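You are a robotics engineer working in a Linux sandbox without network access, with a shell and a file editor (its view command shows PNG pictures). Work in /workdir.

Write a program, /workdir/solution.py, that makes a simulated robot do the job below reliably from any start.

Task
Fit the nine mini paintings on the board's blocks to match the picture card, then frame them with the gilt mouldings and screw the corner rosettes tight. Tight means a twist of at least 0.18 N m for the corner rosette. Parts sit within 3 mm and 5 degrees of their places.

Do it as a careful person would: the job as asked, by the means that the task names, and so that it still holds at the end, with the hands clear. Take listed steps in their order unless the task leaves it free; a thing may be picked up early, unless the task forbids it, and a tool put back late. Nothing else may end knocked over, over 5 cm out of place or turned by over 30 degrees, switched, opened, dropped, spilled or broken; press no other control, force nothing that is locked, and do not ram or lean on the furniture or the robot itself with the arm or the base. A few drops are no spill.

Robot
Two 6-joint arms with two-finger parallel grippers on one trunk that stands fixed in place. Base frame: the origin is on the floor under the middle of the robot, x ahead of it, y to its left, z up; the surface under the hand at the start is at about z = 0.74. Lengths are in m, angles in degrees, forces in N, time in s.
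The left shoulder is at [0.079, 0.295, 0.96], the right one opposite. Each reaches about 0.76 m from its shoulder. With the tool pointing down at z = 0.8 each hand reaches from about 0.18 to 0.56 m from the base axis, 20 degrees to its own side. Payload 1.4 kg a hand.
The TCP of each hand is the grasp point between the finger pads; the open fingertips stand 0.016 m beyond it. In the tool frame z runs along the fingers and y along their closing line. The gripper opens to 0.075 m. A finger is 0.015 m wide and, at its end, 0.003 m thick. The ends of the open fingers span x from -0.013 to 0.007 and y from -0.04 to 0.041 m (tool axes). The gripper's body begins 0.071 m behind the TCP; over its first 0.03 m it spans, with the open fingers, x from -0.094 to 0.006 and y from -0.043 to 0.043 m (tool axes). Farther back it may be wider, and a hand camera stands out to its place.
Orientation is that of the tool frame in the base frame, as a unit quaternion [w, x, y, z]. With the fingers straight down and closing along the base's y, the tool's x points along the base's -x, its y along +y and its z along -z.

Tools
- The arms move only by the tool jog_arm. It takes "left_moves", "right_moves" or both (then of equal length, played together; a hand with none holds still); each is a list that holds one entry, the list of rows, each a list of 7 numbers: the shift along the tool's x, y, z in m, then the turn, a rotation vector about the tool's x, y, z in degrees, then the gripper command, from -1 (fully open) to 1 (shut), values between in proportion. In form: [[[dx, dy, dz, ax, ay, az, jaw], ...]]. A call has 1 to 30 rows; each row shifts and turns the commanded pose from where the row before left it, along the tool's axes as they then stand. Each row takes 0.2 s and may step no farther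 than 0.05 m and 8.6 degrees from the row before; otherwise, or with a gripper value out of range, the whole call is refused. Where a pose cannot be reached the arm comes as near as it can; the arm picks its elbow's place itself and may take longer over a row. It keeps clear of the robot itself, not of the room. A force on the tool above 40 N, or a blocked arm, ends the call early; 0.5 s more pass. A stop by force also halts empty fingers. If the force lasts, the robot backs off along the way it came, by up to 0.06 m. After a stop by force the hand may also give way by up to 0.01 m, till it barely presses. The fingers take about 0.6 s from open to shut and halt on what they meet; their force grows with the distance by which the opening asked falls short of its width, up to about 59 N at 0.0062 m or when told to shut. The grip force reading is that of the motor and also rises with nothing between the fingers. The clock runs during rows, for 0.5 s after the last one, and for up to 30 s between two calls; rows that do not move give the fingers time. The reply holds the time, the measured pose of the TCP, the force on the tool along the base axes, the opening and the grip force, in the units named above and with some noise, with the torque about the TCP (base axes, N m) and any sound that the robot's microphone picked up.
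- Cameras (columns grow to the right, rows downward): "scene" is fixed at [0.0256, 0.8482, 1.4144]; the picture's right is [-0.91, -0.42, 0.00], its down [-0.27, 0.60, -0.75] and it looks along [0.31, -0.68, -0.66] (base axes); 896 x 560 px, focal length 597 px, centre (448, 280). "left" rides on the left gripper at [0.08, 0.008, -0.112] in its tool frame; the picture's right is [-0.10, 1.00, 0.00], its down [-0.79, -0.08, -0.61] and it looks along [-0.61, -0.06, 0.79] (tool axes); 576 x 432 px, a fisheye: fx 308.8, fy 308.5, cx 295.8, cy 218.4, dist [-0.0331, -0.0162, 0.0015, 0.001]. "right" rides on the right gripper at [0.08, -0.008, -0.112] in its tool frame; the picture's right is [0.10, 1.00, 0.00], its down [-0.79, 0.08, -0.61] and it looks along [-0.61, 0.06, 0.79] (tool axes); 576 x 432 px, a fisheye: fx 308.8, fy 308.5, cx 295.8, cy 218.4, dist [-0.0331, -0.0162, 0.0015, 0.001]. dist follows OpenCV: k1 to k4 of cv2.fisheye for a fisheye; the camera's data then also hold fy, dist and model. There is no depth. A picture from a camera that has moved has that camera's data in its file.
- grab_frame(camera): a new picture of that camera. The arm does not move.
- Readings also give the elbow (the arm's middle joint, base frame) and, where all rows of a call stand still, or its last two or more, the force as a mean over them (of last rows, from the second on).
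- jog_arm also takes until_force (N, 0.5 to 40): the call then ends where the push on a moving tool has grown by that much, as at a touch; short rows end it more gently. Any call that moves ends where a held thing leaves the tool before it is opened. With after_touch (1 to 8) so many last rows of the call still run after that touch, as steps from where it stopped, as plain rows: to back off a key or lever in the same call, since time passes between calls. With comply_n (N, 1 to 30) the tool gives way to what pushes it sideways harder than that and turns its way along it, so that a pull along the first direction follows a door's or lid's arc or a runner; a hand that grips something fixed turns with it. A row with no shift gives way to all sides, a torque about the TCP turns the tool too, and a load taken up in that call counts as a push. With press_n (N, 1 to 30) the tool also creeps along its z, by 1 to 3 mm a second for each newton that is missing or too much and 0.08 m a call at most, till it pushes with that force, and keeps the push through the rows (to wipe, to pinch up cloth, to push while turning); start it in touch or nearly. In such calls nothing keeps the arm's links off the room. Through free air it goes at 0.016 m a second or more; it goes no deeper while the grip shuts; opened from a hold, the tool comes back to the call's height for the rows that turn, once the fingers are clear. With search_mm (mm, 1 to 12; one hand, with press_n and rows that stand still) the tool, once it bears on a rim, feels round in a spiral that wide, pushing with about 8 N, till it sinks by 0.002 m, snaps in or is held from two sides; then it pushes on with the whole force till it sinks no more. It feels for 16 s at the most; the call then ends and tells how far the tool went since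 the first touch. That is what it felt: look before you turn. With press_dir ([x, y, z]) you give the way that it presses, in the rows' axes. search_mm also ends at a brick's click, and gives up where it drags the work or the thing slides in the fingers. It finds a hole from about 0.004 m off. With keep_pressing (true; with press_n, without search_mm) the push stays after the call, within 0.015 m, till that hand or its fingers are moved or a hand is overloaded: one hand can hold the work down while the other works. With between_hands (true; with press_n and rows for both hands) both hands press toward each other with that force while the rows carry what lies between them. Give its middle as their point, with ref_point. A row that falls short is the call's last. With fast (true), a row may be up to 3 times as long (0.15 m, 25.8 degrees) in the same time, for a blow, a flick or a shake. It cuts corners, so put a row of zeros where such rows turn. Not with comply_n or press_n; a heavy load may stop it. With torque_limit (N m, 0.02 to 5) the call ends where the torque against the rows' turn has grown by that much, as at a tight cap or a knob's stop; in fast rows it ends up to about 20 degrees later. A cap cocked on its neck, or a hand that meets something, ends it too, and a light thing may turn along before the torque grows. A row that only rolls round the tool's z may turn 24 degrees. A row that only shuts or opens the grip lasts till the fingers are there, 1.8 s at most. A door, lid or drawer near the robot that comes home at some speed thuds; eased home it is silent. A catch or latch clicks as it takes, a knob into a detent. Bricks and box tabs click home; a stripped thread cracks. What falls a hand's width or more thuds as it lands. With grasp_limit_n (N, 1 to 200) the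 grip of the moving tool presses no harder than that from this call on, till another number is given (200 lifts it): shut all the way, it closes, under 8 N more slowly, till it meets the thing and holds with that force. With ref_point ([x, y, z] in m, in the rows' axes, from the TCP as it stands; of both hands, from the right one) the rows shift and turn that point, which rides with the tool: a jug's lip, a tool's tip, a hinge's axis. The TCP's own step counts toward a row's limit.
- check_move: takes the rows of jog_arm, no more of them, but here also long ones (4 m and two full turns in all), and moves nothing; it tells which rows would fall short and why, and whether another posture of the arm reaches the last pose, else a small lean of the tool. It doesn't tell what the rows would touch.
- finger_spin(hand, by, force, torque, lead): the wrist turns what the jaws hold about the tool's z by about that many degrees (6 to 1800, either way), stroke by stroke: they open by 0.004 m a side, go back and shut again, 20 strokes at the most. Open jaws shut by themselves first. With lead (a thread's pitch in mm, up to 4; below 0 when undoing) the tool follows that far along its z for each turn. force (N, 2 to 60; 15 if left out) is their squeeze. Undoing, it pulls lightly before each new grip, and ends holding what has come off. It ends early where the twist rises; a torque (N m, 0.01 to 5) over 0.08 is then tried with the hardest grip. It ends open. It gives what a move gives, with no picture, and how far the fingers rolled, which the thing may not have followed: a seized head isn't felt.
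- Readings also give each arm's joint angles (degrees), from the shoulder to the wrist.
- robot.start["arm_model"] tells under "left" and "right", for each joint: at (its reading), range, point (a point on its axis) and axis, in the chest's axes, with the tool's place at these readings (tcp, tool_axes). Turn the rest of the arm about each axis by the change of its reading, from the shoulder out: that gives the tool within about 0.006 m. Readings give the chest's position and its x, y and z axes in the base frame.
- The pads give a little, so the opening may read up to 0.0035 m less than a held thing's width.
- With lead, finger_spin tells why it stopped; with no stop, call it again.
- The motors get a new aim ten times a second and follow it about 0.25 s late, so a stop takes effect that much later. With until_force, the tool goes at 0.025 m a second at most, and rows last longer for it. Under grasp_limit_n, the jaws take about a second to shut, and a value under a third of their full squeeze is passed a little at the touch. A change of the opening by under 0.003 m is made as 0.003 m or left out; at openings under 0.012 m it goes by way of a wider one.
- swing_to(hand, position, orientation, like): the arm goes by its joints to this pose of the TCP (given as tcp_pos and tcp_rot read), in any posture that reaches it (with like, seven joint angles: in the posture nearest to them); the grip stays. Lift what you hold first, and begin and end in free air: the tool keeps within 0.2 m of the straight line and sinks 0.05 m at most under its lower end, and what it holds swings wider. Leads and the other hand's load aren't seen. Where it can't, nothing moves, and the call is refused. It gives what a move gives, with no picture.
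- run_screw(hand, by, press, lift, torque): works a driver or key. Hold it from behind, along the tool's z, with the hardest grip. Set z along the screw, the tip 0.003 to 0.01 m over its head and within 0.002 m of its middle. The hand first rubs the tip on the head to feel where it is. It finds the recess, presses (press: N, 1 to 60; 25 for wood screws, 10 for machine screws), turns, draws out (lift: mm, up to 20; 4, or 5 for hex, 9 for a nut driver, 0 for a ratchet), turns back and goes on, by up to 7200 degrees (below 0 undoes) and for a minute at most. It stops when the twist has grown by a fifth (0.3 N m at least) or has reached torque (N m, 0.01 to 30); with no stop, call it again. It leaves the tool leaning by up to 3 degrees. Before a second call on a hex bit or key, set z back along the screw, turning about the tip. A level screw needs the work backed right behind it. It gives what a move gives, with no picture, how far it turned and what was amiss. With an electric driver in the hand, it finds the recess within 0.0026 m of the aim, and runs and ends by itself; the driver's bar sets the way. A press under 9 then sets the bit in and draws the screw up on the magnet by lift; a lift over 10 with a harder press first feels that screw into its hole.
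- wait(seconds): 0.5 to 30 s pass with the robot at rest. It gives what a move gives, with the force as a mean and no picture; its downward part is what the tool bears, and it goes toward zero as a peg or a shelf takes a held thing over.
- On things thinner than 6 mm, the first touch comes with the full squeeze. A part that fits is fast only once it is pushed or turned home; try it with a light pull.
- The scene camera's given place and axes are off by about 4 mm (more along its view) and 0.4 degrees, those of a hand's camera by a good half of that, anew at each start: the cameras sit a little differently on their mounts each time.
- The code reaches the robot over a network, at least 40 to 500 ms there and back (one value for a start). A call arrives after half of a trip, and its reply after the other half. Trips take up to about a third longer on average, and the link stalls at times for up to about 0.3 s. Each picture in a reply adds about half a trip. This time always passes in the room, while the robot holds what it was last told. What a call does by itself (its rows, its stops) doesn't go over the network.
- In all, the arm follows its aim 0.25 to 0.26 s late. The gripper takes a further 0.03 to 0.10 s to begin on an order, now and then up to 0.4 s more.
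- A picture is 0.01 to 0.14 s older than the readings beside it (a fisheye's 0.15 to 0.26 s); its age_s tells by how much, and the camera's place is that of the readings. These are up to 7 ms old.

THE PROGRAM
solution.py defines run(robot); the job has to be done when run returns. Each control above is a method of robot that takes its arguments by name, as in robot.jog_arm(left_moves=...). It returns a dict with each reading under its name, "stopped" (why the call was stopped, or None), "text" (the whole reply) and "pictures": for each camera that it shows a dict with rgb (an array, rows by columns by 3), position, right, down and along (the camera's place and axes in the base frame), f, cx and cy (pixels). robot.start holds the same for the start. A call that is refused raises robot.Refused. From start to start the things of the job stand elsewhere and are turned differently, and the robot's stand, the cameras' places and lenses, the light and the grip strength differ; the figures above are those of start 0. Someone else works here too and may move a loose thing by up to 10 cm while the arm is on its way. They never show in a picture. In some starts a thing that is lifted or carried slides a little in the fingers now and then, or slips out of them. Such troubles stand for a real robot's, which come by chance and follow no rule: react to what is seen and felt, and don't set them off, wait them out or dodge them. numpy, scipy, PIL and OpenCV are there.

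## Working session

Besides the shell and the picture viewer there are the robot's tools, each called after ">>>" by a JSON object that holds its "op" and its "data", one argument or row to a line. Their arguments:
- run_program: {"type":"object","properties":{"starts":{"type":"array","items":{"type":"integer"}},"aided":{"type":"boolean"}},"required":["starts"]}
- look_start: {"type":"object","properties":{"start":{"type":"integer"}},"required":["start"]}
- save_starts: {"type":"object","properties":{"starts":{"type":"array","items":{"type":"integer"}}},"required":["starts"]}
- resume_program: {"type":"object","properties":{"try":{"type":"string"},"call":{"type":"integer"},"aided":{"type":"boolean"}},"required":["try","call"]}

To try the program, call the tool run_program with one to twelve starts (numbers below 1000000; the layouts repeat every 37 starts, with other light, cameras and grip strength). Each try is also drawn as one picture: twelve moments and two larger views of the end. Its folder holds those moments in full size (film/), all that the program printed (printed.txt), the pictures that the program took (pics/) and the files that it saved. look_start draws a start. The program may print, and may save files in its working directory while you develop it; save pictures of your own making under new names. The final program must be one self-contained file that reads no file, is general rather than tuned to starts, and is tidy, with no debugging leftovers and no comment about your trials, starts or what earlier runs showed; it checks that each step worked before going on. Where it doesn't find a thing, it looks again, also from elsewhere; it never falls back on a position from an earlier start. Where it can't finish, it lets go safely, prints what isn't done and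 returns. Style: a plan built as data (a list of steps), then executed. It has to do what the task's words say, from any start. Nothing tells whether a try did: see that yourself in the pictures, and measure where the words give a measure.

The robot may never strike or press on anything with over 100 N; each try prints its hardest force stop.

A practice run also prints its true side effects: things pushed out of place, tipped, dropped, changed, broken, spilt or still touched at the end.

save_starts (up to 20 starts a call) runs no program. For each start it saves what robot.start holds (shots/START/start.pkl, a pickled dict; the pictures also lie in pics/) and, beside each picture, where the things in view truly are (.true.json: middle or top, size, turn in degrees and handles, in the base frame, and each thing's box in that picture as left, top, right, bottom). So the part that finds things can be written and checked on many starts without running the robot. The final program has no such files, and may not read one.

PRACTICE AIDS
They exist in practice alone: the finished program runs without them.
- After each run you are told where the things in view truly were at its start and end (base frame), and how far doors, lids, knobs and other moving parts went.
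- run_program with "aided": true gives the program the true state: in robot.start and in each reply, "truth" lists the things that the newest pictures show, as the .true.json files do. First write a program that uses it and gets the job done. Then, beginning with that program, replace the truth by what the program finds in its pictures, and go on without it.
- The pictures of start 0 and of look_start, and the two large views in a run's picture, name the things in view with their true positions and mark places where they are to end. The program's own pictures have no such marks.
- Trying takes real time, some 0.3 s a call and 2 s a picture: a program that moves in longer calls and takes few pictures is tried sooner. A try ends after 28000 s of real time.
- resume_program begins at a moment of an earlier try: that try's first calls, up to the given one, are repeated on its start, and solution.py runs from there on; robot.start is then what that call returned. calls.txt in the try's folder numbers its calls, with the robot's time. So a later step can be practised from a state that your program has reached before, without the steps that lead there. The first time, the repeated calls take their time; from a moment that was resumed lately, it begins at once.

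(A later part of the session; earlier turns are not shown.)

```bash
cd /workdir; cat src/e_calibration.py src/f_scene.py src/g_room.py
```

```text
# ---------------------------------------------------------------------------------- calibration

def find_fingertips(views):
    """Where the open hand lies in its camera's frame, from the brightest pixels of several pictures."""
    view = View(views[0].arm, dict(views[0].lens, rgb=np.max([view.lens["rgb"] for view in views], 0)))
    found = fit(view, FINGERTIPS, view.hand @ FINGERTIP_PLANE, (2.5 * MM, 1.2 * MM, 0.1 * DEG, 0.1 * DEG), 1 + 0 * view.clear)
    return place_of(inv(view.camera) @ found.pose @ inv(FINGERTIP_PLANE)) if found.support > 0.55 else None


def sight_bare_board(view, guess):
    """The fit of the empty board near a guess, or None."""
    found = fit(view, BOARD, guess, (5 * MM, 12 * MM, 3 * DEG, 3 * DEG))
    found = fit(view, BOARD, found.pose, (2 * MM, 8 * MM, 3 * DEG, 2 * DEG))
    return found if found.count > 150 and found.support > 0.7 else None


def search_bare_board(views):
    """The board's rough place on which most views agree, and those views with their fits."""
    pattern, sightings = Pattern(BOARD, 3 * MM, 4), []
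    for view in views:
        match = search(view, [pattern], shift(0.45, 0, TABLE + MAT_TOP), (0.27, 0.3), np.arange(-45, 45, 5) * DEG)[0]
        found = sight_bare_board(view, match[2] @ shift(z=-MAT_TOP))
        if found:
            sightings.append((view, found))
    if not sightings:
        raise Setback("the board is not in sight")
    places = np.array([place_of(found.pose) for _, found in sightings])
    agree = norm(places[:, None] - places, axis=2) < 0.05
    best = (agree @ [found.count for _, found in sightings] + 1e-3 * np.array([found.count for _, found in sightings])).argmax()
    board = upright(*places[best, :2], TABLE, wrap(yaw_of(sightings[best][1].pose), QUARTER))
    for _, found in sightings:
        found.pose = found.pose @ turn(Z, QUARTER * np.round((yaw_of(board) - yaw_of(found.pose)) / QUARTER))
    return board, [sighting for sighting, agrees in zip(sightings, agree[best]) if agrees]


def calibrate(arm, sightings, board, leeway=0.1):
    """Fits an arm's calibration to sightings of the board, which may lie elsewhere by some leeway.
    Returns the board's pose and how many of the sightings it bears out."""
    joints = np.array([view.joints for view, _ in sightings])
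    seen = np.array([inv(view.camera) @ found.pose for view, found in sightings])
    scatter = np.diag([0.7 * MM] * 3 + [0.15 * DEG] * 3) ** 2
    weights = inv(np.linalg.cholesky([found.covariance + scatter for _, found in sightings]))

    def pose_of(values):
        return board @ upright(values[0], values[1], 0, values[2])

    def misses(values):
        arm.calibration = values[3:] * CALIBRATION_SPREAD
        return step_of(inv(arm.hand_at(joints) @ arm.mount() @ seen) @ pose_of(values))

    def errors(values):
        return np.concatenate([(weights @ misses(values)[..., None]).ravel(), values[:3] / leeway, values[3:],
                               [] if arm.fingertips is None else apply(arm.mount(), arm.fingertips) / (0.1 * MM)])

    start = np.r_[0, 0, 0, arm.calibration / CALIBRATION_SPREAD]
    values = least_squares(errors, start, loss="soft_l1", f_scale=2, x_scale="jac", ftol=1e-4, max_nfev=40).x
    return pose_of(values), int((norm(misses(values)[:, :3], axis=1) < 5 * MM).sum())


def recalibrate(arm, views, board, leeway=0.1):
    """Sights the board in all views where the present calibration expects it, and calibrates anew."""
    sightings = [(view, sight_bare_board(view, board)) for view in views]
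    sightings = [(view, found) for view, found in sightings if found]
    return calibrate(arm, sightings, board, leeway) if sightings else (board, 0)
# ---------------------------------------------------------------------------------------- scene

GRAIN = 2 * MM
GRID_X, GRID_Y = np.meshgrid(np.arange(550) * GRAIN, np.arange(-450, 451) * GRAIN)


@dataclass(eq=False)
class Part:
    """A part, its pose while it lies at a known spot, and where it was last known to be.
    Once it is fitted, its place is the pose in the board's frame where it belongs."""
    kind: Kind
    shape: list
    pose: np.ndarray = None
    last_known: np.ndarray = None
    place: np.ndarray = None
    tight: bool = False

    @property
    def hull(self):
        return apply(self.pose, self.shape[0].hull)

    @cached_property
    def pattern(self):
        return Pattern(self.shape, 2 * MM if self.kind is ROSETTE else 2.5 * MM, 3)

    def lose(self, near=None):
        self.last_known, self.pose, self.place = self.pose if near is None else near, None, None


def cells_of(points):
    """The columns and rows of the scene's maps at which points lie."""
    cells = np.round(points[..., :2] / GRAIN).astype(np.int32) + np.int32([0, len(GRID_X) // 2])
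    return np.clip(cells, 0, np.int32(GRID_X.shape[::-1]) - 1)


def at(chart, points):
    cells = cells_of(points)
    return chart[cells[..., 1], cells[..., 0]]


def blank():
    return np.zeros(GRID_X.shape, np.float32)


def paint(chart, points, value):
    return cv2.fillConvexPoly(chart, cv2.convexHull(cells_of(points)), float(value))


def widened(chart, by):
    size = 2 * round(by / GRAIN) + 1
    return cv2.dilate(chart, cv2.getStructuringElement(cv2.MORPH_ELLIPSE, (size, size)))


def search_card(view):
    """The rough pose of the framed picture on the card."""
    pattern = Pattern(CARD, 4 * MM, 3)
    planes = [upright(x, 0, TABLE, yaw * DEG - QUARTER) @ CARD_STAND for x in np.arange(0.5, 0.9, 0.025) for yaw in (-9, 0, 9)]
    return max((search(view, [pattern], plane, (0.45, 0.02), [0])[0] for plane in planes), key=lambda match: match[0])[2]


def sight_card(view, guess):
    """The pose of the framed picture on the card near a guess, or None."""
    found = fit(view, CARD, guess, (6 * MM, 12 * MM, 4 * DEG, 2 * DEG))
    found = fit(view, CARD, found.pose, (3 * MM, 8 * MM, 2 * DEG, 1 * DEG))
    return found.pose if found.count > 200 and found.support > 0.8 else None


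def read_artworks(views, card):
    """The card's nine artworks, each from the nearest view that shows it whole."""
    sightings, arts = [(view, sight_card(view, card)) for view in views], []
    for row, column in CELLS:
        tiles = [(view, pose @ shift(-column * TILE_PITCH, row * TILE_PITCH)) for view, pose in sightings if pose is not None]
        tiles.sort(key=lambda tile: norm(place_of(tile[0].camera) - place_of(tile[1])))
        faces = [view.flatten(tile, TILE_HALF, TILE_HALF / 20) for view, tile in tiles]
        arts += [rgb for rgb, usable in faces if usable.mean() > 0.98][:1]
    return arts


def shows_gem(view, pose):
    """Whether a rosette's red middle is seen."""
    gem, rim = (sample(view.rgb, view.pixels(apply(pose, np.c_[disc(radius, 12), [height] * 12]))[None])[0] + 8
                for radius, height in ((2.5 * MM, 0.012), (0.011, 0.0095)))
    return np.median(gem[:, 0] / gem[:, 1]) > 1.4 * np.median(rim[:, 0] / rim[:, 1])


class Scene:
    """What is known of the table: where the card, the board and the parts are."""

    def __init__(self):
        self.board = None
        self.paintings, self.parts = [], []
        self.off_table = blank()
        self.card_relief = np.float32(np.clip((GRID_X - 0.54) * np.tan(60 * DEG), 0, 0.29))  # until the card is found

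    def loose(self, kind=None):
        return [part for part in self.parts if part.place is None and kind in (None, part.kind)]

    def strays(self):
        """The loose parts that lie on the board."""
        return [part for part in self.loose() if part.pose is not None and self.over_board(part.pose)]

    def fitted(self):
        return [part for part in self.parts if part.place is not None]

    def part_at(self, place):
        return next((part for part in self.parts if part.place is place), None)

    def set_card(self, card):
        foot = levelled(card @ shift(0, -0.154))
        across, behind, _ = np.moveaxis(apply(inv(foot), np.dstack([GRID_X, GRID_Y, 0 * GRID_X])), -1, 0)
        self.card_relief = np.float32(np.clip((behind + 0.008) * np.tan(60 * DEG), 0, 0.29) * (abs(across - 0.06) < 0.23))

    def set_board(self, board):
        """Takes in a new pose of the board; what lies on it has gone along."""
        for part in self.parts:
            if part.pose is not None and self.over_board(part.pose):
                part.pose = board @ inv(self.board) @ part.pose
        self.board = board

    def over_board(self, pose):
        return bool(BOARD[0].covers(place_of(inv(self.board) @ pose)[:2], 5 * MM))

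    def set_table(self, views):
        """Finds the table's top: the patch around the board that has the colour next to the board."""
        blueness, count = blank(), blank()
        for view in views:
            pixels = view.pixels(np.dstack([GRID_X, GRID_Y, TABLE + 0 * GRID_X]))
            eye = place_of(view.camera)
            weight = sample(view.clear, pixels) * (np.hypot(GRID_X - eye[0], GRID_Y - eye[1]) < 0.6)
            blueness += weight * (np.log(sample(view.rgb, pixels) + 8) @ np.float32([-1, 0, 1]))
            count += weight
        blueness /= count + 1e-6
        board = paint(blank(), apply(self.board, BOARD[0].hull), 1)
        usual = np.median(blueness[(widened(board, 0.06) > widened(board, 0.02)) & (count > 0)])
        blue = cv2.morphologyEx(np.uint8((blueness > usual - 0.18) & (count > 0)), cv2.MORPH_OPEN, np.ones((9, 9)))
        _, patches = cv2.connectedComponents(blue | np.uint8(widened(board, 0.03)))
        top = np.argwhere((patches == at(patches, place_of(self.board))) & (blue > 0))[:, ::-1]
        self.off_table = cv2.fillConvexPoly(blank() + 1, cv2.convexHull(top.astype(np.int32)), 0)

    def relief(self, without=None):
        """A map of how high things stand over the table."""
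        bodies = [] if self.board is None else [apply(self.board, prism.hull) for prism in BOARD + STUDS]
        bodies += [part.hull for part in self.parts if part is not without and part.pose is not None]
        heights = blank()
        for points in sorted(bodies, key=lambda points: points[:, 2].max()):
            paint(heights, points, points[:, 2].max() - TABLE)
        return np.maximum(heights, self.card_relief)

    def unhidden(self, view, without=None):
        """The usable pixels of a view, less those that the other loose parts and the hand's load cover."""
        hulls = [part.hull for part in self.loose() if part is not without and part.pose is not None]
        if view.arm.held not in (None, without):
            hulls.append(apply(view.hand @ view.arm.load, view.arm.held.shape[0].hull))
        return view.without(hulls)

    def board_shape(self, without=None):
        """The board with the parts that are fitted to it."""
        return BOARD + [prism.moved(levelled(inv(self.board) @ part.pose))
                        for part in self.fitted() if part is not without for prism in part.shape]

    def sight_board(self, view, spread=3 * MM, guess=None):
        """Measures the board anew in a view. Returns whether that worked."""
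        clear, shape, guess = self.unhidden(view), self.board_shape(), self.board if guess is None else guess
        guess = upright(*place_of(guess)[:2], TABLE, yaw_of(guess))
        found = fit(view, shape, guess, (spread, 2 * MM, 0.4 * DEG, spread * 5), clear)
        found = fit(view, shape, found.pose, (1.5 * MM, 2 * MM, 0.4 * DEG, 0.5 * DEG), clear)
        good = found.count >= 60 and found.support > 0.6
        if good:
            self.set_board(found.pose)
        return good

    def search_board(self, view):
        """Searches a view for the board around its last place. Returns whether it was found."""
        pattern = Pattern(self.board_shape(), 3 * MM, 4)
        score, _, pose = search(view, [pattern], self.board @ shift(z=BLOCK_TOP), (0.14, 0.14), np.arange(-40, 41, 4) * DEG)[0]
        return score > 0.25 and self.sight_board(view, 5 * MM, pose @ shift(z=-BLOCK_TOP))

    def sight(self, view, part, guess, spread=5 * MM, height=1.5 * MM, lean=0.3 * DEG):
        """Measures a part near a guess. Returns its fit if the picture bears it out, else None."""
        clear = self.unhidden(view, part)
        twist = 1e-4 if part.kind is ROSETTE else spread / norm(part.shape[0].outline[0])
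        found = fit(view, part.shape, guess, (spread, height, lean, twist), clear)
        found = fit(view, part.shape, found.pose, (1.5 * MM, height, lean, min(twist, 1 * DEG)), clear)
        if found.count < 30 or found.support < 0.65 or part.kind is ROSETTE and not shows_gem(view, found.pose):
            return None
        return found

    def identify(self, view, part, guess, height, lean):
        """Like sight, but it also makes sure which painting it is, and which way round a part lies."""
        turns = {PAINTING: range(0, 90, 15), MOULDING: (0, 180), ROSETTE: (0,)}[part.kind]
        fits = [self.sight(view, part, guess @ turn(Z, angle * DEG), 4 * MM, height, lean) for angle in turns]
        found = max(filter(None, fits), key=lambda found: found.count, default=None)
        if found and part.kind is PAINTING:
            scores = likeness(view, found.pose, [painting.shape[0].colour for painting in self.paintings])
            index, quarters = np.unravel_index(scores.argmax(), scores.shape)
            found.pose = found.pose @ turn(Z, quarters * QUARTER)
            return found if self.paintings[index] is part and scores.max() > 0.6 else None
        if found and part.kind is MOULDING:
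            ends = apply(found.pose, [(x, y, 0.006) for x in (-0.115, 0.115) for y in (-0.008, 0.008)])
            return found if view.shows(ends).reshape(2, 2).all(1).any() else None
        return found

    def search_parts(self, views, parts, anyhow=False):
        """Searches views for parts that lie flat on the table, or anyhow on top of something."""
        level, height, lean = (TABLE + 0.015, 8 * MM, 8 * DEG) if anyhow else (TABLE, 1.5 * MM, 0.3 * DEG)
        for kind, least in product((PAINTING, MOULDING, ROSETTE), (0.55, 0.3)):
            for view in views:
                wanted = [part for part in parts if part.kind is kind and part.pose is None]
                models = wanted if kind is PAINTING else wanted[:1]
                middle = place_of(view.camera) - 0.5 * (view.camera[2, 3] - TABLE) * view.hand[:3, 2] / view.hand[2, 2]
                matches = search(view, [model.pattern for model in models], shift(*middle[:2], level + 0.01), (0.26, 0.26),
                                 np.multiply(kind.yaws, DEG), 1 if kind is PAINTING else 6, self.unhidden(view)) if models else []
                for score, index, pose in matches:
                    part = wanted[index] if kind is PAINTING else next((part for part in wanted if part.pose is None), None)
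                    if part and score > least and not self.taken(pose, kind):
                        found = self.identify(view, part, pose @ shift(z=-0.01), height, lean)
                        if found and not self.taken(found.pose, kind):
                            part.pose = found.pose
                            self.refine(views, part, height, lean)

    def review(self, view):
        """Measures the loose parts that should be in plain sight, and searches for those that are gone."""
        for part in self.loose():
            if part.pose is not None and view.shows(part.hull).all() and view.steepness(part.pose) > 0.5:
                found = self.sight(view, part, part.pose, 4 * MM, 2 * MM, 1 * DEG)
                if found:
                    part.pose = found.pose
                else:
                    part.lose()
        for anyhow in (False, True):
            self.search_parts([view], self.loose(), anyhow)

    def refine(self, views, part, height, lean):
        """Measures a part again in the view that shows it best."""
        def worth(view):
            return view.shows(part.hull).mean() ** 3 * view.steepness(part.pose) / norm(place_of(view.camera) - place_of(part.pose))
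        found = self.identify(max(views, key=worth), part, part.pose, height, lean)
        if found:
            part.pose = found.pose

    def taken(self, pose, kind):
        """Whether the card, another loose part or a fitted part of this kind is at this spot."""
        return at(self.card_relief, place_of(pose)) > 0.02 or any(
            part.shape[0].covers(place_of(inv(part.pose) @ pose)[:2], 4 * MM)
            for part in self.parts if part.pose is not None and (part.place is None or part.kind is kind))
# --------------------------------------------------------------------------- grasps and ways

HOVER, CLOSE, WIDE = 0.045, 4 * MM, 12 * MM
HEADINGS = turn(Z, np.arange(0, 360, 15) * DEG)
FIRST_TURN = 150 * DEG


@dataclass
class Hop:
    """One carry of a part: by which arm and grasp, from where to where, and whether that is its goal."""
    effort: float
    part: Part
    arm: Arm
    grasp: np.ndarray
    source: np.ndarray
    target: np.ndarray
    final: bool


def raised(pose, height):
    return shift(z=max(0, height - pose[2, 3])) @ pose


class Room:
    """The free space over the table, as if one part were not there."""

    def __init__(self, scene, arms, without=None):
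        self.scene, self.arms = scene, arms
        relief = scene.relief(without)
        self.charts = {margin: widened(relief, margin) for margin in (0, CLOSE, WIDE)}

    def meets(self, points, margin):
        """Whether each set of points comes within a margin of something on the table."""
        heights = at(self.charts[margin], points)
        return ((heights > 0) & (TABLE + heights + margin > points[..., 2])).any(-1)

    def hand_efforts(self, arm, hands, cloud, spare=2 * MM):
        """How awkward hand poses are: infinitely, where they are blocked or lack that much reach to spare."""
        efforts = np.full(hands.shape[:-2], np.inf)
        usable = arm.reaches(hands, spare) & arm.reaches(shift(z=HOVER) @ hands, spare - 4 * MM)
        hands = hands[usable]
        points = apply(hands, cloud)
        strain = np.interp(arm.solve(hands)[1], (0, 0.012, 0.03), (2, 0.7, 0)) + 0.4 * ~arm.reaches(hands, 15 * MM)
        efforts[usable] = np.where(self.meets(points, 0) | arm.meets_body(hands, cloud), np.inf,
                                   1.5 * self.meets(points, CLOSE) + strain)
        return efforts

    def efforts(self, kind, poses, fingers=True, spare=2 * MM):
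        """The effort of each grasp, by each arm, on a part at each pose; the fingers' ends may be left out."""
        cloud = hand_cloud(kind.width + 4 * MM)
        cloud = cloud if fingers else cloud[cloud[:, 2] > 0.025]
        efforts = np.stack([self.hand_efforts(arm, poses[:, None] @ kind.grasps, cloud, spare) for arm in self.arms], 1)
        return efforts + ((kind.grips[2] - 10) / 50) ** 2

    def fitting(self, kind, pose, spare=8 * MM):
        """The poses in which a part fits a place, and the efforts of putting it there."""
        _, offset, tilt = kind.grips
        poses = pose @ (HEADINGS if kind is ROSETTE else turn(Z, np.zeros(1)))
        efforts = self.efforts(kind, poses, False, spare) + ((tilt - 10) / 25) ** 2
        if kind is ROSETTE:
            efforts = np.mean([np.roll(efforts, step, 0) for step in range(round(FIRST_TURN / DEG / 15) + 1)], 0)
        suitable = (offset == kind.offsets[0]) & (abs(tilt) <= (10 if kind is ROSETTE else 30))
        return poses, np.where(suitable, efforts, np.inf)

    def spots(self, part, near, random, keep_clear=0):
        """Free spots on the table where a part can be laid down, and the efforts of doing so."""
        x, y, yaw = random.uniform((0.2, -0.6, 0), (0.65, 0.6, 2 * np.pi), (4000, 3)).T
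        poses = upright(x, y, TABLE, yaw)
        taken = self.charts[WIDE] + widened(self.scene.off_table + keep_clear, WIDE) + (GRID_X < 0.19)
        poses = poses[~at(taken, apply(poses, part.shape[0].hull)).any(-1)][:500]
        return poses, self.efforts(part.kind, poses) + norm(place_of(poses) - place_of(near), axis=1)[:, None, None]

    def next_hop(self, part, goals, spots, noise):
        """The first carry on the easiest way to a goal, which may lead over spots and both arms."""
        sources = levelled(part.pose) @ (HEADINGS if part.kind is ROSETTE else turn(Z, np.zeros(1)))
        taking = self.efforts(part.kind, sources)
        taking += noise(taking.shape)
        targets, laying = (np.concatenate(pair) for pair in zip(goals, spots))
        final = np.arange(len(targets)) < len(goals[0])
        onward = laying + np.where(final, 0, np.inf)[:, None, None]
        for _ in range(3):
            to_go = np.where(final, 0, 1.5 + (laying + onward.min(0)).min((1, 2)))
            onward = laying + to_go[:, None, None]
        totals = taking.min(0) + onward.min(0)
        arm, grasp = np.unravel_index(totals.argmin(), totals.shape)
        target = onward[:, arm, grasp].argmin()
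        return Hop(totals.min(), part, self.arms[arm], part.kind.grasps[grasp], sources[taking[:, arm, grasp].argmin()],
                   targets[target], final[target])

    def way(self, arm, goal):
        """Joint angles along a free way to a hand pose."""
        cloud = hand_cloud(max(arm.gap, arm.opening))
        if arm.held:
            cloud = np.vstack([cloud, apply(arm.load, arm.held.shape[0].hull)])
        ways = [[goal]]
        for height in max(arm.hand[2, 3], goal[2, 3]) + np.array([0, 0.04, 0.1, 0.16]):
            ways += [[raised(arm.hand, height), *hub, raised(goal, height), goal]
                     for hub in ([], [stance(0.38, 0.25 * arm.side, height, 0, 10)])]
        troubles = []
        for waypoints in ways:
            hands = arm.hand_at(arm.route(waypoints, stride=0.02))
            points = apply(hands, cloud)
            troubles.append(self.meets(points, WIDE).sum() + 10 * (self.meets(points, 0) | arm.meets_body(hands, cloud)).sum())
            if not troubles[-1]:
                break
        return arm.route(ways[np.argmin(troubles)])

    def outlooks(self, arm, target, count):
        """Hand poses that show a place from postures as different as can be."""
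        heading, tilt, height = np.array(list(product(range(-180, 180, 15), (-10, 5, 20, 35), (0.09, 0.14, 0.22)))).T
        hands = stance(*place_of(target)[:2], TABLE, heading, tilt) @ shift(0.02, 0, height)
        cloud = hand_cloud(FULLY_OPEN)
        hands = hands[arm.reaches(hands, 0.01) & ~self.meets(apply(hands, cloud), WIDE) & ~arm.meets_body(hands, cloud)]
        if not len(hands):
            return hands
        postures = arm.solve(hands)[0] * (1, 1, 0.6, 1, 2, 0.5)
        chosen = [postures[:, 5].argmax()]
        while len(chosen) < count:
            chosen.append(norm(postures[:, None] - postures[chosen], axis=2).min(1).argmax())
        return hands[sorted(chosen, key=lambda index: postures[index, 5])]

    def framing_effort(self, board, spare):
        """The effort of fitting the frame with the board at this pose, with some reach to spare."""
        return sum(self.fitting(kind, board @ place, spare)[1].min()
                   for kind, places in ((ROSETTE, ROSETTE_PLACES), (MOULDING, MOULDING_PLACES)) for place in places)

    def working_pose(self):
        """The pose of the board in front of the robot at which the hands can best work on it."""
        boards = upright(*np.array(list(product(np.arange(0.35, 0.425, 0.01), (-0.02, 0, 0.02)))).T, TABLE, 0)
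        efforts = [sum(self.framing_effort(shift(x) @ board, 0.02) for x in (-8 * MM, 8 * MM)) for board in boards]
        efforts += 3 * at(self.scene.off_table, apply(boards, BOARD[0].hull * 0.85)).mean(1)
        if np.isinf(efforts.min()):
            raise Setback("no place for the board is within reach")
        return boards[efforts.argmin()]
```

```bash
cd /workdir; cat src/h_job.py src/i_plan.py
```

```text
# ------------------------------------------------------------------------------------------ job

# Hand poses of the left arm (x, y, z, heading, tilt); the right arm mirrors them.
SURVEY = [(0.42, 0.50, 0.98, 90, 0), (0.44, 0.32, 0.98, 90, 0), (0.42, 0.40, 0.98, 0, 25), (0.30, 0.40, 0.98, 0, 0),
          (0.44, 0.28, 0.98, -90, 0), (0.40, 0.10, 0.98, 0, 20), (0.36, 0.10, 1.0, 0, 45), (0.48, 0.12, 0.98, 0, 45)]
PARKED = (0.2, 0.47, 0.98, 45, 0)


def mirrored(arm, x, y, z, heading, tilt):
    return stance(x, y * arm.side, z, heading * arm.side, tilt)


def miss(pose, place):
    """How far a pose is from a place: sideways and upward, and by which angle."""
    step = step_of(inv(place) @ pose)
    return norm(step[:2]), step[2], norm(step[3:])


class Job:
    """The robot's skills for this job."""

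    def __init__(self, robot):
        self.robot, self.scene = robot, Scene()
        self.arms = [Arm(robot, "left"), Arm(robot, "right")]
        self.random, self.doubt = np.random.default_rng(0), 0.0

    def room(self, without=None):
        return Room(self.scene, self.arms, without)

    # ---- moving and looking

    def park(self, arm):
        if norm(place_of(arm.hand) - place_of(mirrored(arm, *PARKED))) > 0.04:
            arm.follow(self.room().way(arm, mirrored(arm, *PARKED)))

    def travel(self, arm, goal):
        self.park(self.arms[arm is self.arms[0]])
        arm.follow(self.room().way(arm, goal), rest=2)

    def look(self, arm):
        if arm.joints[2] < STEADY_ELBOW:
            arm.read(self.robot.wait(seconds=1))
        picture = self.robot.grab_frame(camera=arm.name)["pictures"][arm.name]
        arm.read_camera(picture)
        return View(arm, picture)

    def look_from(self, arm, hand):
        self.travel(arm, hand)
        return self.look(arm)

    def nearest_arm(self, pose):
        return self.arms[int(pose[1, 3] < 0)]

    def get_to_know(self, arm):
        """Looks over an arm's side of the table and calibrates the arm. Returns its views and the board's pose."""
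        arm.opening = FULLY_OPEN
        views = [self.look_from(arm, mirrored(arm, *pose)) for pose in SURVEY]
        arm.fingertips = find_fingertips(views)
        board, sightings = search_bare_board(views)
        board, _ = calibrate(arm, sightings, board)
        board_views = [self.look_from(arm, hand) for hand in self.room().outlooks(arm, board, 7)]
        for _ in range(2):
            board, agreeing = recalibrate(arm, views + board_views, board)
        if agreeing < 7:
            raise Setback(f"the views of the {arm.name} hand do not agree")
        return views, board

    def survey(self):
        """Calibrates the arms, reads the card and finds the parts."""
        scene = self.scene
        views, boards = zip(*(self.get_to_know(arm) for arm in self.arms))
        scene.board = boards[1]
        if miss(*boards)[0] < 0.025:
            scene.board = boards[0] @ motion(step_of(inv(boards[0]) @ boards[1]) / 2)
            for arm, board in zip(self.arms, boards):
                arm.frame = scene.board @ inv(board) @ arm.frame
        self.read_card([view for some in views for view in some[-2:]][::-1])
        views = views[0] + views[1]
        scene.set_table(views)
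        scene.parts = scene.paintings + [Part(kind, shape) for kind, shape in [(MOULDING, MOULDING_SHAPE), (ROSETTE, ROSETTE_SHAPE)] * 4]
        scene.search_parts(views, scene.parts)

    def read_card(self, views):
        card = next((card for card in (sight_card(view, search_card(view)) for view in views) if card is not None), None)
        if card is None:
            raise Setback("the card is not in sight")
        self.scene.set_card(card)
        arm = self.nearest_arm(card)
        for aside in (0, 0.07, -0.07):
            if len(read_artworks(views, card)) < len(CELLS):
                views.append(self.look_from(arm, stance(min(card[0, 3] - 0.2, 0.5), card[1, 3] + aside, 1.03, 0, 45)))
        arts = read_artworks(views, card)
        if len(arts) < len(CELLS):
            raise Setback("the card's picture is not seen whole")
        self.scene.paintings = [Part(PAINTING, painting_shape(art)) for art in arts]

    def find(self, part):
        """Looks for a part around where it was last, and then all over the table."""
        tour = [(arm, mirrored(arm, *pose)) for arm in self.arms[::1 if part.kind is PAINTING else -1] for pose in SURVEY]
        for near in (self.scene.board, part.last_known):
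            if near is not None:
                arm = self.nearest_arm(near)
                tour = [(arm, hand) for hand in self.room().outlooks(arm, near, 3)] + tour
        for arm, hand in tour:
            arm.opening = FULLY_OPEN
            self.scene.review(self.look_from(arm, hand))
            if part.pose is not None:
                return
        raise Setback(f"a {part.kind.name} is not to be found")

    def see_board(self, view):
        """Measures the board in a view."""
        if not (self.scene.sight_board(view) or self.scene.search_board(view)):
            raise Setback("the board is not where it was")

    # ---- carrying

    def close_on(self, arm, hand, width):
        """Lowers the open hand into a grasp and shuts it."""
        arm.go(shift(z=0.018) @ hand, stride=0.02)
        arm.settle(shift(z=0.018) @ hand, 1.5 * MM, 3)
        arm.go(hand, stride=5 * MM, rest=2, free=False)
        if miss(arm.hand, hand)[1] > 5 * MM:
            raise Setback("the fingers met something")
        arm.settle(hand, 1.5 * MM, 3)
        arm.grip(0)
        if abs(arm.gap - width + 1 * MM) > 2.5 * MM:
            raise Setback("the fingers did not close on the part")

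    def take(self, hop):
        arm, part, width = hop.arm, hop.part, hop.part.kind.width
        arm.opening = width + 0.014
        view = self.look_from(arm, shift(z=HOVER) @ hop.source @ hop.grasp)
        flat = part.pose[2, 3] < TABLE + 6 * MM and lean_of(part.pose) < 3 * DEG
        guess = part.pose @ turn(Z, yaw_of(hop.source) - yaw_of(part.pose))
        guess = upright(*place_of(guess)[:2], TABLE, yaw_of(guess)) if flat else guess
        found = self.scene.sight(view, part, guess, 6 * MM, *((1.5 * MM, 0.3 * DEG) if flat else (3 * MM, 3 * DEG)))
        if not found:
            part.lose()
            self.scene.review(view)
            raise Setback(f"the {part.kind.name} is not where it was")
        part.pose, room = found.pose, self.room(part)
        hand = (levelled(part.pose) if flat else part.pose) @ hop.grasp
        if not arm.reaches(hand, -2 * MM):
            raise Setback(f"the {part.kind.name} lies out of this grasp's reach")
        arm.opening = width + next((play for play in (0.014, 0.009) if not room.meets(apply(hand, hand_cloud(width + play + 2 * MM)), 0)), 0.006)
        self.close_on(arm, hand, width)
        arm.held, arm.load = part, inv(arm.hand) @ part.pose
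        part.lose()
        arm.go(shift(z=HOVER) @ arm.hand, stride=0.015, rest=2)
        self.see_load(self.look(arm))

    def see_load(self, view):
        """Measures how the part sits in the hand. Returns whether the picture shows that."""
        arm, part = view.arm, view.arm.held
        if arm.gap < part.kind.width - 5 * MM:
            raise Setback(f"the {part.kind.name} has slipped from the fingers")
        found = fit_held(view, part.shape, arm.load, 1.5 * MM, 1 * DEG if part.kind is MOULDING else 3 * DEG)
        if found.support < 0.85:
            moved = fit_held(view, part.shape, arm.load, 6 * MM, 12 * DEG)
            moved = fit_held(view, part.shape, inv(view.hand) @ moved.pose, 1.5 * MM, 3 * DEG)
            found = moved if moved.support > found.support + 0.1 else found
        if found.support > 0.6:
            arm.load = inv(view.hand) @ found.pose
        return found.support > 0.6

    def let_go(self, arm):
        """Opens the fingers a little and lifts the hand off the part."""
        part = arm.held
        part.pose, arm.held = arm.hand @ arm.load, None
        arm.grip(part.kind.width + 5 * MM)
        arm.go(shift(z=0.015) @ arm.hand, stride=5 * MM, rest=0, free=False)
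        arm.go(shift(z=HOVER - 0.01) @ arm.hand, stride=0.02, rest=2)

    def lay_down(self, arm, spot):
        self.see_load(self.look_from(arm, shift(z=HOVER) @ spot @ inv(arm.load)))
        hand = spot @ inv(arm.load)
        arm.go(shift(z=0.015) @ hand, stride=0.02)
        arm.go(shift(z=-1.5 * MM) @ hand, stride=5 * MM, rest=2, free=False)
        if miss(arm.hand @ arm.load, spot)[1] > 6 * MM:
            raise Setback("the spot on the table is not free")
        self.let_go(arm)

    def fetch(self, parts, goals_in):
        """Takes the part that is easiest to bring to a goal, changing grasp or hand on the table if need be.
        Returns the last hop, with the part in hand."""
        for _ in range(5):
            if all(part.pose is None for part in parts):
                self.find(parts[0])
            hops = []
            for part in parts:
                if part.pose is not None:
                    room = self.room(part)
                    hops.append(room.next_hop(part, goals_in(room), room.spots(part, part.pose, self.random),
                                              lambda shape: self.doubt * self.random.random(shape)))
            hop = min(hops, key=lambda hop: hop.effort)
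            if np.isinf(hop.effort):
                raise Setback(f"no grasp leads the {hop.part.kind.name} to its place")
            self.take(hop)
            if hop.final:
                return hop
            self.lay_down(hop.arm, hop.target)
        raise Setback("the part does not get nearer to its place")

    def withdraw(self, arm):
        """Lifts a hand into free air, or, where the robot's body is in the way, up and away from that."""
        try:
            arm.go(raised(arm.hand, TABLE + 0.07), stride=0.015, free=False)
        except Setback:
            arm.go(shift(0.05, 0, 0.04) @ arm.hand, stride=0.1, free=False)

    def recover(self):
        """Brings the hands into free air and empties them."""
        for arm in self.arms:
            arm.read(self.robot.wait(seconds=0.5))
            if arm.held and arm.gap < arm.held.kind.width - 5 * MM:
                arm.held.lose(arm.hand @ arm.load)
                arm.held = None
            if not arm.held and arm.opening < arm.gap - 2 * MM:
                arm.grip(arm.gap + 6 * MM)
            self.withdraw(arm)
            if arm.held:
                self.see_load(self.look(arm))
                spots, _ = self.room().spots(arm.held, arm.hand, self.random)
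                hands = spots @ inv(arm.load)
                efforts = self.room().hand_efforts(arm, hands, hand_cloud(arm.gap + 6 * MM))
                efforts += norm(arm.solve(hands)[0] - arm.joints, axis=1) / 2
                if np.isinf(efforts.min()):
                    raise Setback(f"there is no spot for the {arm.held.kind.name}")
                self.lay_down(arm, spots[efforts.argmin()])

    def find_lost(self):
        self.find(next(part for part in self.scene.loose() if part.pose is None))

    def put_aside(self, part, keep_clear=0):
        near = part.pose
        hop = self.fetch([part], lambda room: room.spots(part, near, self.random, keep_clear))
        self.lay_down(hop.arm, hop.target)

    def clear_board(self):
        self.put_aside(self.scene.strays()[0])

    # ---- the board

    def board_suits(self):
        return np.isfinite(self.room().framing_effort(self.scene.board, 0.01 if self.scene.fitted() else 0.022))

    def pull_board(self):
        """Slides the board within reach, after clearing its way."""
        scene = self.scene
        goal = self.room().working_pose()
        path = widened(paint(blank(), apply(np.array([scene.board, goal]), BOARD[0].hull).reshape(-1, 3), 1), 8 * MM)
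        for part in scene.loose():
            if part.pose is not None and at(path, part.hull).any():
                self.put_aside(part, widened(path, 0.015))
        self.slide_board(goal)

    def slide_board(self, goal):
        scene = self.scene
        handle = MIDDLE_PAINTING if scene.part_at(PAINTING_PLACES[4]) else MIDDLE_BLOCK
        efforts = self.room().efforts(handle, scene.board[None], fingers=False)[0]
        efforts += np.where([arm.reaches(goal @ handle.grasps, 5 * MM) & ~arm.meets_body(goal @ handle.grasps, hand_cloud(handle.width))
                             for arm in self.arms], self.doubt * self.random.random(efforts.shape), np.inf)
        if np.isinf(efforts.min()):
            raise Setback("the board is out of reach")
        index, grasp = np.unravel_index(efforts.argmin(), efforts.shape)
        arm, grasp, before = self.arms[index], handle.grasps[grasp], scene.board
        arm.opening = handle.width + 0.012
        self.see_board(self.look_from(arm, shift(z=HOVER) @ scene.board @ grasp))
        if miss(scene.board, before)[0] > 0.015:
            raise Setback("the board has been moved")
        self.close_on(arm, levelled(scene.board) @ grasp, handle.width)
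        grasp, goal = inv(scene.board) @ arm.hand, shift(z=scene.board[2, 3] - TABLE) @ goal
        arm.go(goal @ grasp, stride=8 * MM, rest=2, free=False)
        arm.go(goal @ inv(arm.hand @ inv(grasp)) @ goal @ grasp, stride=8 * MM, rest=2, free=False)
        arm.go(arm.hand, free=False)
        scene.set_board(levelled(arm.hand @ inv(grasp)))
        arm.grip(handle.width + 8 * MM)
        arm.go(shift(z=HOVER + 0.02) @ arm.hand, stride=0.01, rest=2)
        self.see_board(self.look(arm))
        if miss(scene.board, goal)[0] > 0.012:
            raise Setback("the board did not come along")

    # ---- fitting

    def bring(self, parts, place):
        """Brings one of these parts over its place. Returns the arm and the place, turned as the part will be."""
        hop = self.fetch(parts, lambda room: room.fitting(parts[0].kind, self.scene.board @ place))
        place = place @ turn(Z, np.round(yaw_of(inv(self.scene.board @ place) @ hop.target) / (15 * DEG)) * 15 * DEG)
        self.travel(hop.arm, raised(self.scene.board @ place, TABLE + 0.055) @ inv(hop.arm.load))
        self.see_work(hop.arm)
        return hop.arm, place

    def see_work(self, arm):
        """Measures the held part and the board in one picture. Returns the part's pose in the board's frame."""
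        view, before, load = self.look(arm), self.scene.board, arm.load
        self.see_load(view)
        self.see_board(view)
        if miss(self.scene.board, before)[0] > 0.03:
            raise Setback("the board has been moved")
        if lean_of(inv(load) @ arm.load) > 10 * DEG:
            raise Setback(f"the {arm.held.kind.name} has swung in the fingers")
        return inv(self.scene.board) @ view.hand @ arm.load

    def hand_for(self, arm, pose):
        """The hand's pose that puts the held part at a pose in the board's frame."""
        return self.scene.board @ pose @ inv(arm.load)

    def align(self, arm, pose, within):
        """Holds the part at a pose over the board, going by sight."""
        for _ in range(3):
            arm.go(self.hand_for(arm, pose), stride=0.01)
            arm.settle(self.hand_for(arm, pose), within, 3)
            aside, above, angle = miss(self.see_work(arm), pose)
            if aside < 1.5 * within and abs(above) < 2.5 * MM and angle < 1.5 * DEG:
                return

    def steer(self, arm, pose, arrived, tries):
        """Slides the held part toward a pose by sight; the aim leads it ever more against friction,
        and hunts about if that does not do. Returns whether it has arrived."""
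        lead = np.zeros(2)
        for count in range(tries):
            hunt = self.random.normal(0, 1.2 * MM, 2) * (count > 2)
            arm.go(self.hand_for(arm, pose @ shift(*lead + hunt)), stride=4 * MM, rest=2, free=False)
            seen = self.see_work(arm)
            if arrived(seen):
                return True
            lead = np.clip(lead - place_of(inv(pose) @ seen)[:2], -7 * MM, 7 * MM)
        return False

    def leave_fitted(self, arm, place):
        """Lets go of a part and makes sure that it sits in its place."""
        part = arm.held
        self.let_go(arm)
        view = self.look(arm)
        self.see_board(view)
        found = self.scene.sight(view, part, part.pose, 2 * MM, 2 * MM, 1.5 * DEG)
        if not found:
            part.lose()
            raise Setback(f"the {part.kind.name} is not where it was put")
        part.pose = found.pose
        aside, above, angle = miss(inv(self.scene.board) @ part.pose, place)
        if aside > 2.2 * MM or above > 2.5 * MM or angle > 3 * DEG:
            raise Setback(f"the {part.kind.name} does not sit in its place")
        part.place = place

    def fit_painting(self, index):
        place = PAINTING_PLACES[index]
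        arm, _ = self.bring([self.scene.paintings[index]], place)
        for _ in range(3):
            self.align(arm, shift(z=0.012) @ place, 0.8 * MM)
            if self.steer(arm, place, lambda seen: miss(seen, place)[1] < 3 * MM, 6):
                return self.leave_fitted(arm, place)
        raise Setback("the painting does not go onto its block")

    def lay_moulding(self, place):
        """Lowers a moulding beside its studs and slides it in: its mitres guide it."""
        arm, _ = self.bring(self.scene.loose(MOULDING), place)
        beside = place @ shift(0, 0.011)
        self.align(arm, shift(z=0.032) @ beside, 1.5 * MM)
        self.align(arm, shift(z=6 * MM) @ beside, 1 * MM)
        if not self.steer(arm, shift(z=-1.5 * MM) @ place, lambda seen: (inv(place) @ seen)[1, 3] < 0.8 * MM, 8):
            raise Setback("the moulding does not go between its studs")
        self.leave_fitted(arm, place)

    def start_rosette(self, place):
        """Sets a rosette on a stud and turns it until a light pull shows that its thread has caught."""
        arm, top = self.bring(self.scene.loose(ROSETTE), place)
        for _ in range(4):
            self.align(arm, shift(z=4 * MM) @ top, 0.6 * MM)
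            if self.steer(arm, shift(z=-5.5 * MM) @ top, lambda seen: miss(seen, top)[1] < -1.5 * MM, 6):
                turned = [top @ turn(Z, -angle) for angle in np.linspace(0, FIRST_TURN, 19)]
                arm.go(*(self.hand_for(arm, shift(z=-6 * MM) @ pose) for pose in turned), rest=2, free=False)
                self.see_work(arm)
                arm.go(self.hand_for(arm, shift(z=2 * MM) @ turned[-1]), stride=2 * MM, rest=2, free=False)
                if miss(self.see_work(arm), place)[1] < -0.8 * MM:
                    part = arm.held
                    arm.go(self.hand_for(arm, shift(z=-3 * MM) @ turned[-1]), free=False)
                    self.let_go(arm)
                    part.place = place
                    return
            arm.go(shift(z=6 * MM) @ arm.hand)
        raise Setback("the rosette's thread does not catch")
# ----------------------------------------------------------------------------------------- plan

MOST_TRIES = 8


@dataclass(eq=False)
class Step:
    """A step of the plan. Steps of one stage may be taken in any order."""
    stage: int
    name: str
    action: object
    is_done: object
    tries: int = 0


def make_plan(job):
    scene = job.scene
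    plan = [Step(0, "read the card and find the parts", job.survey, lambda: scene.parts),
            Step(1, "find lost parts", job.find_lost, lambda: all(part.pose is not None for part in scene.parts)),
            Step(2, "clear the board", job.clear_board, lambda: not scene.strays()),
            Step(3, "bring the board within reach", job.pull_board, job.board_suits)]
    plan += [Step(4, f"fit painting {index + 1}", partial(job.fit_painting, index), partial(scene.part_at, place))
             for index, place in enumerate(PAINTING_PLACES)]
    plan += [Step(5, f"lay moulding {index + 1}", partial(job.lay_moulding, place), partial(scene.part_at, place))
             for index, place in enumerate(MOULDING_PLACES)]
    plan += [Step(6, f"start rosette {index + 1}", partial(job.start_rosette, place), partial(scene.part_at, place))
             for index, place in enumerate(ROSETTE_PLACES)]
    return plan


def next_step(plan):
    """The least tried of the earliest stage's steps that are still to do, or None."""
    for _, steps in groupby(plan, key=lambda step: step.stage):
        waiting = [step for step in steps if not step.is_done()]
        if waiting:
            return min(waiting, key=lambda step: step.tries)
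    return None


def attempt(job, name, action):
    """Returns whether an action went through."""
    try:
        action()
        return True
    except (Setback, job.robot.Refused) as setback:
        print(f"{name}: {setback}")
        return False


def execute(job, plan):
    while (step := next_step(plan)) and step.tries < MOST_TRIES:
        job.doubt, step.tries = 0.5 * step.tries, step.tries + 1
        if not attempt(job, step.name, step.action) and not any(attempt(job, "recover", job.recover) for _ in range(5)):
            break


def run(robot):
    job = Job(robot)
    plan = make_plan(job)
    execute(job, plan)
    for arm in job.arms:
        attempt(job, "clear the hands", partial(job.park, arm))
    undone = [step.name for step in plan if not (job.scene.parts and step.is_done())]
    print("Not done: " + "; ".join(undone) if undone else "Done.")
```

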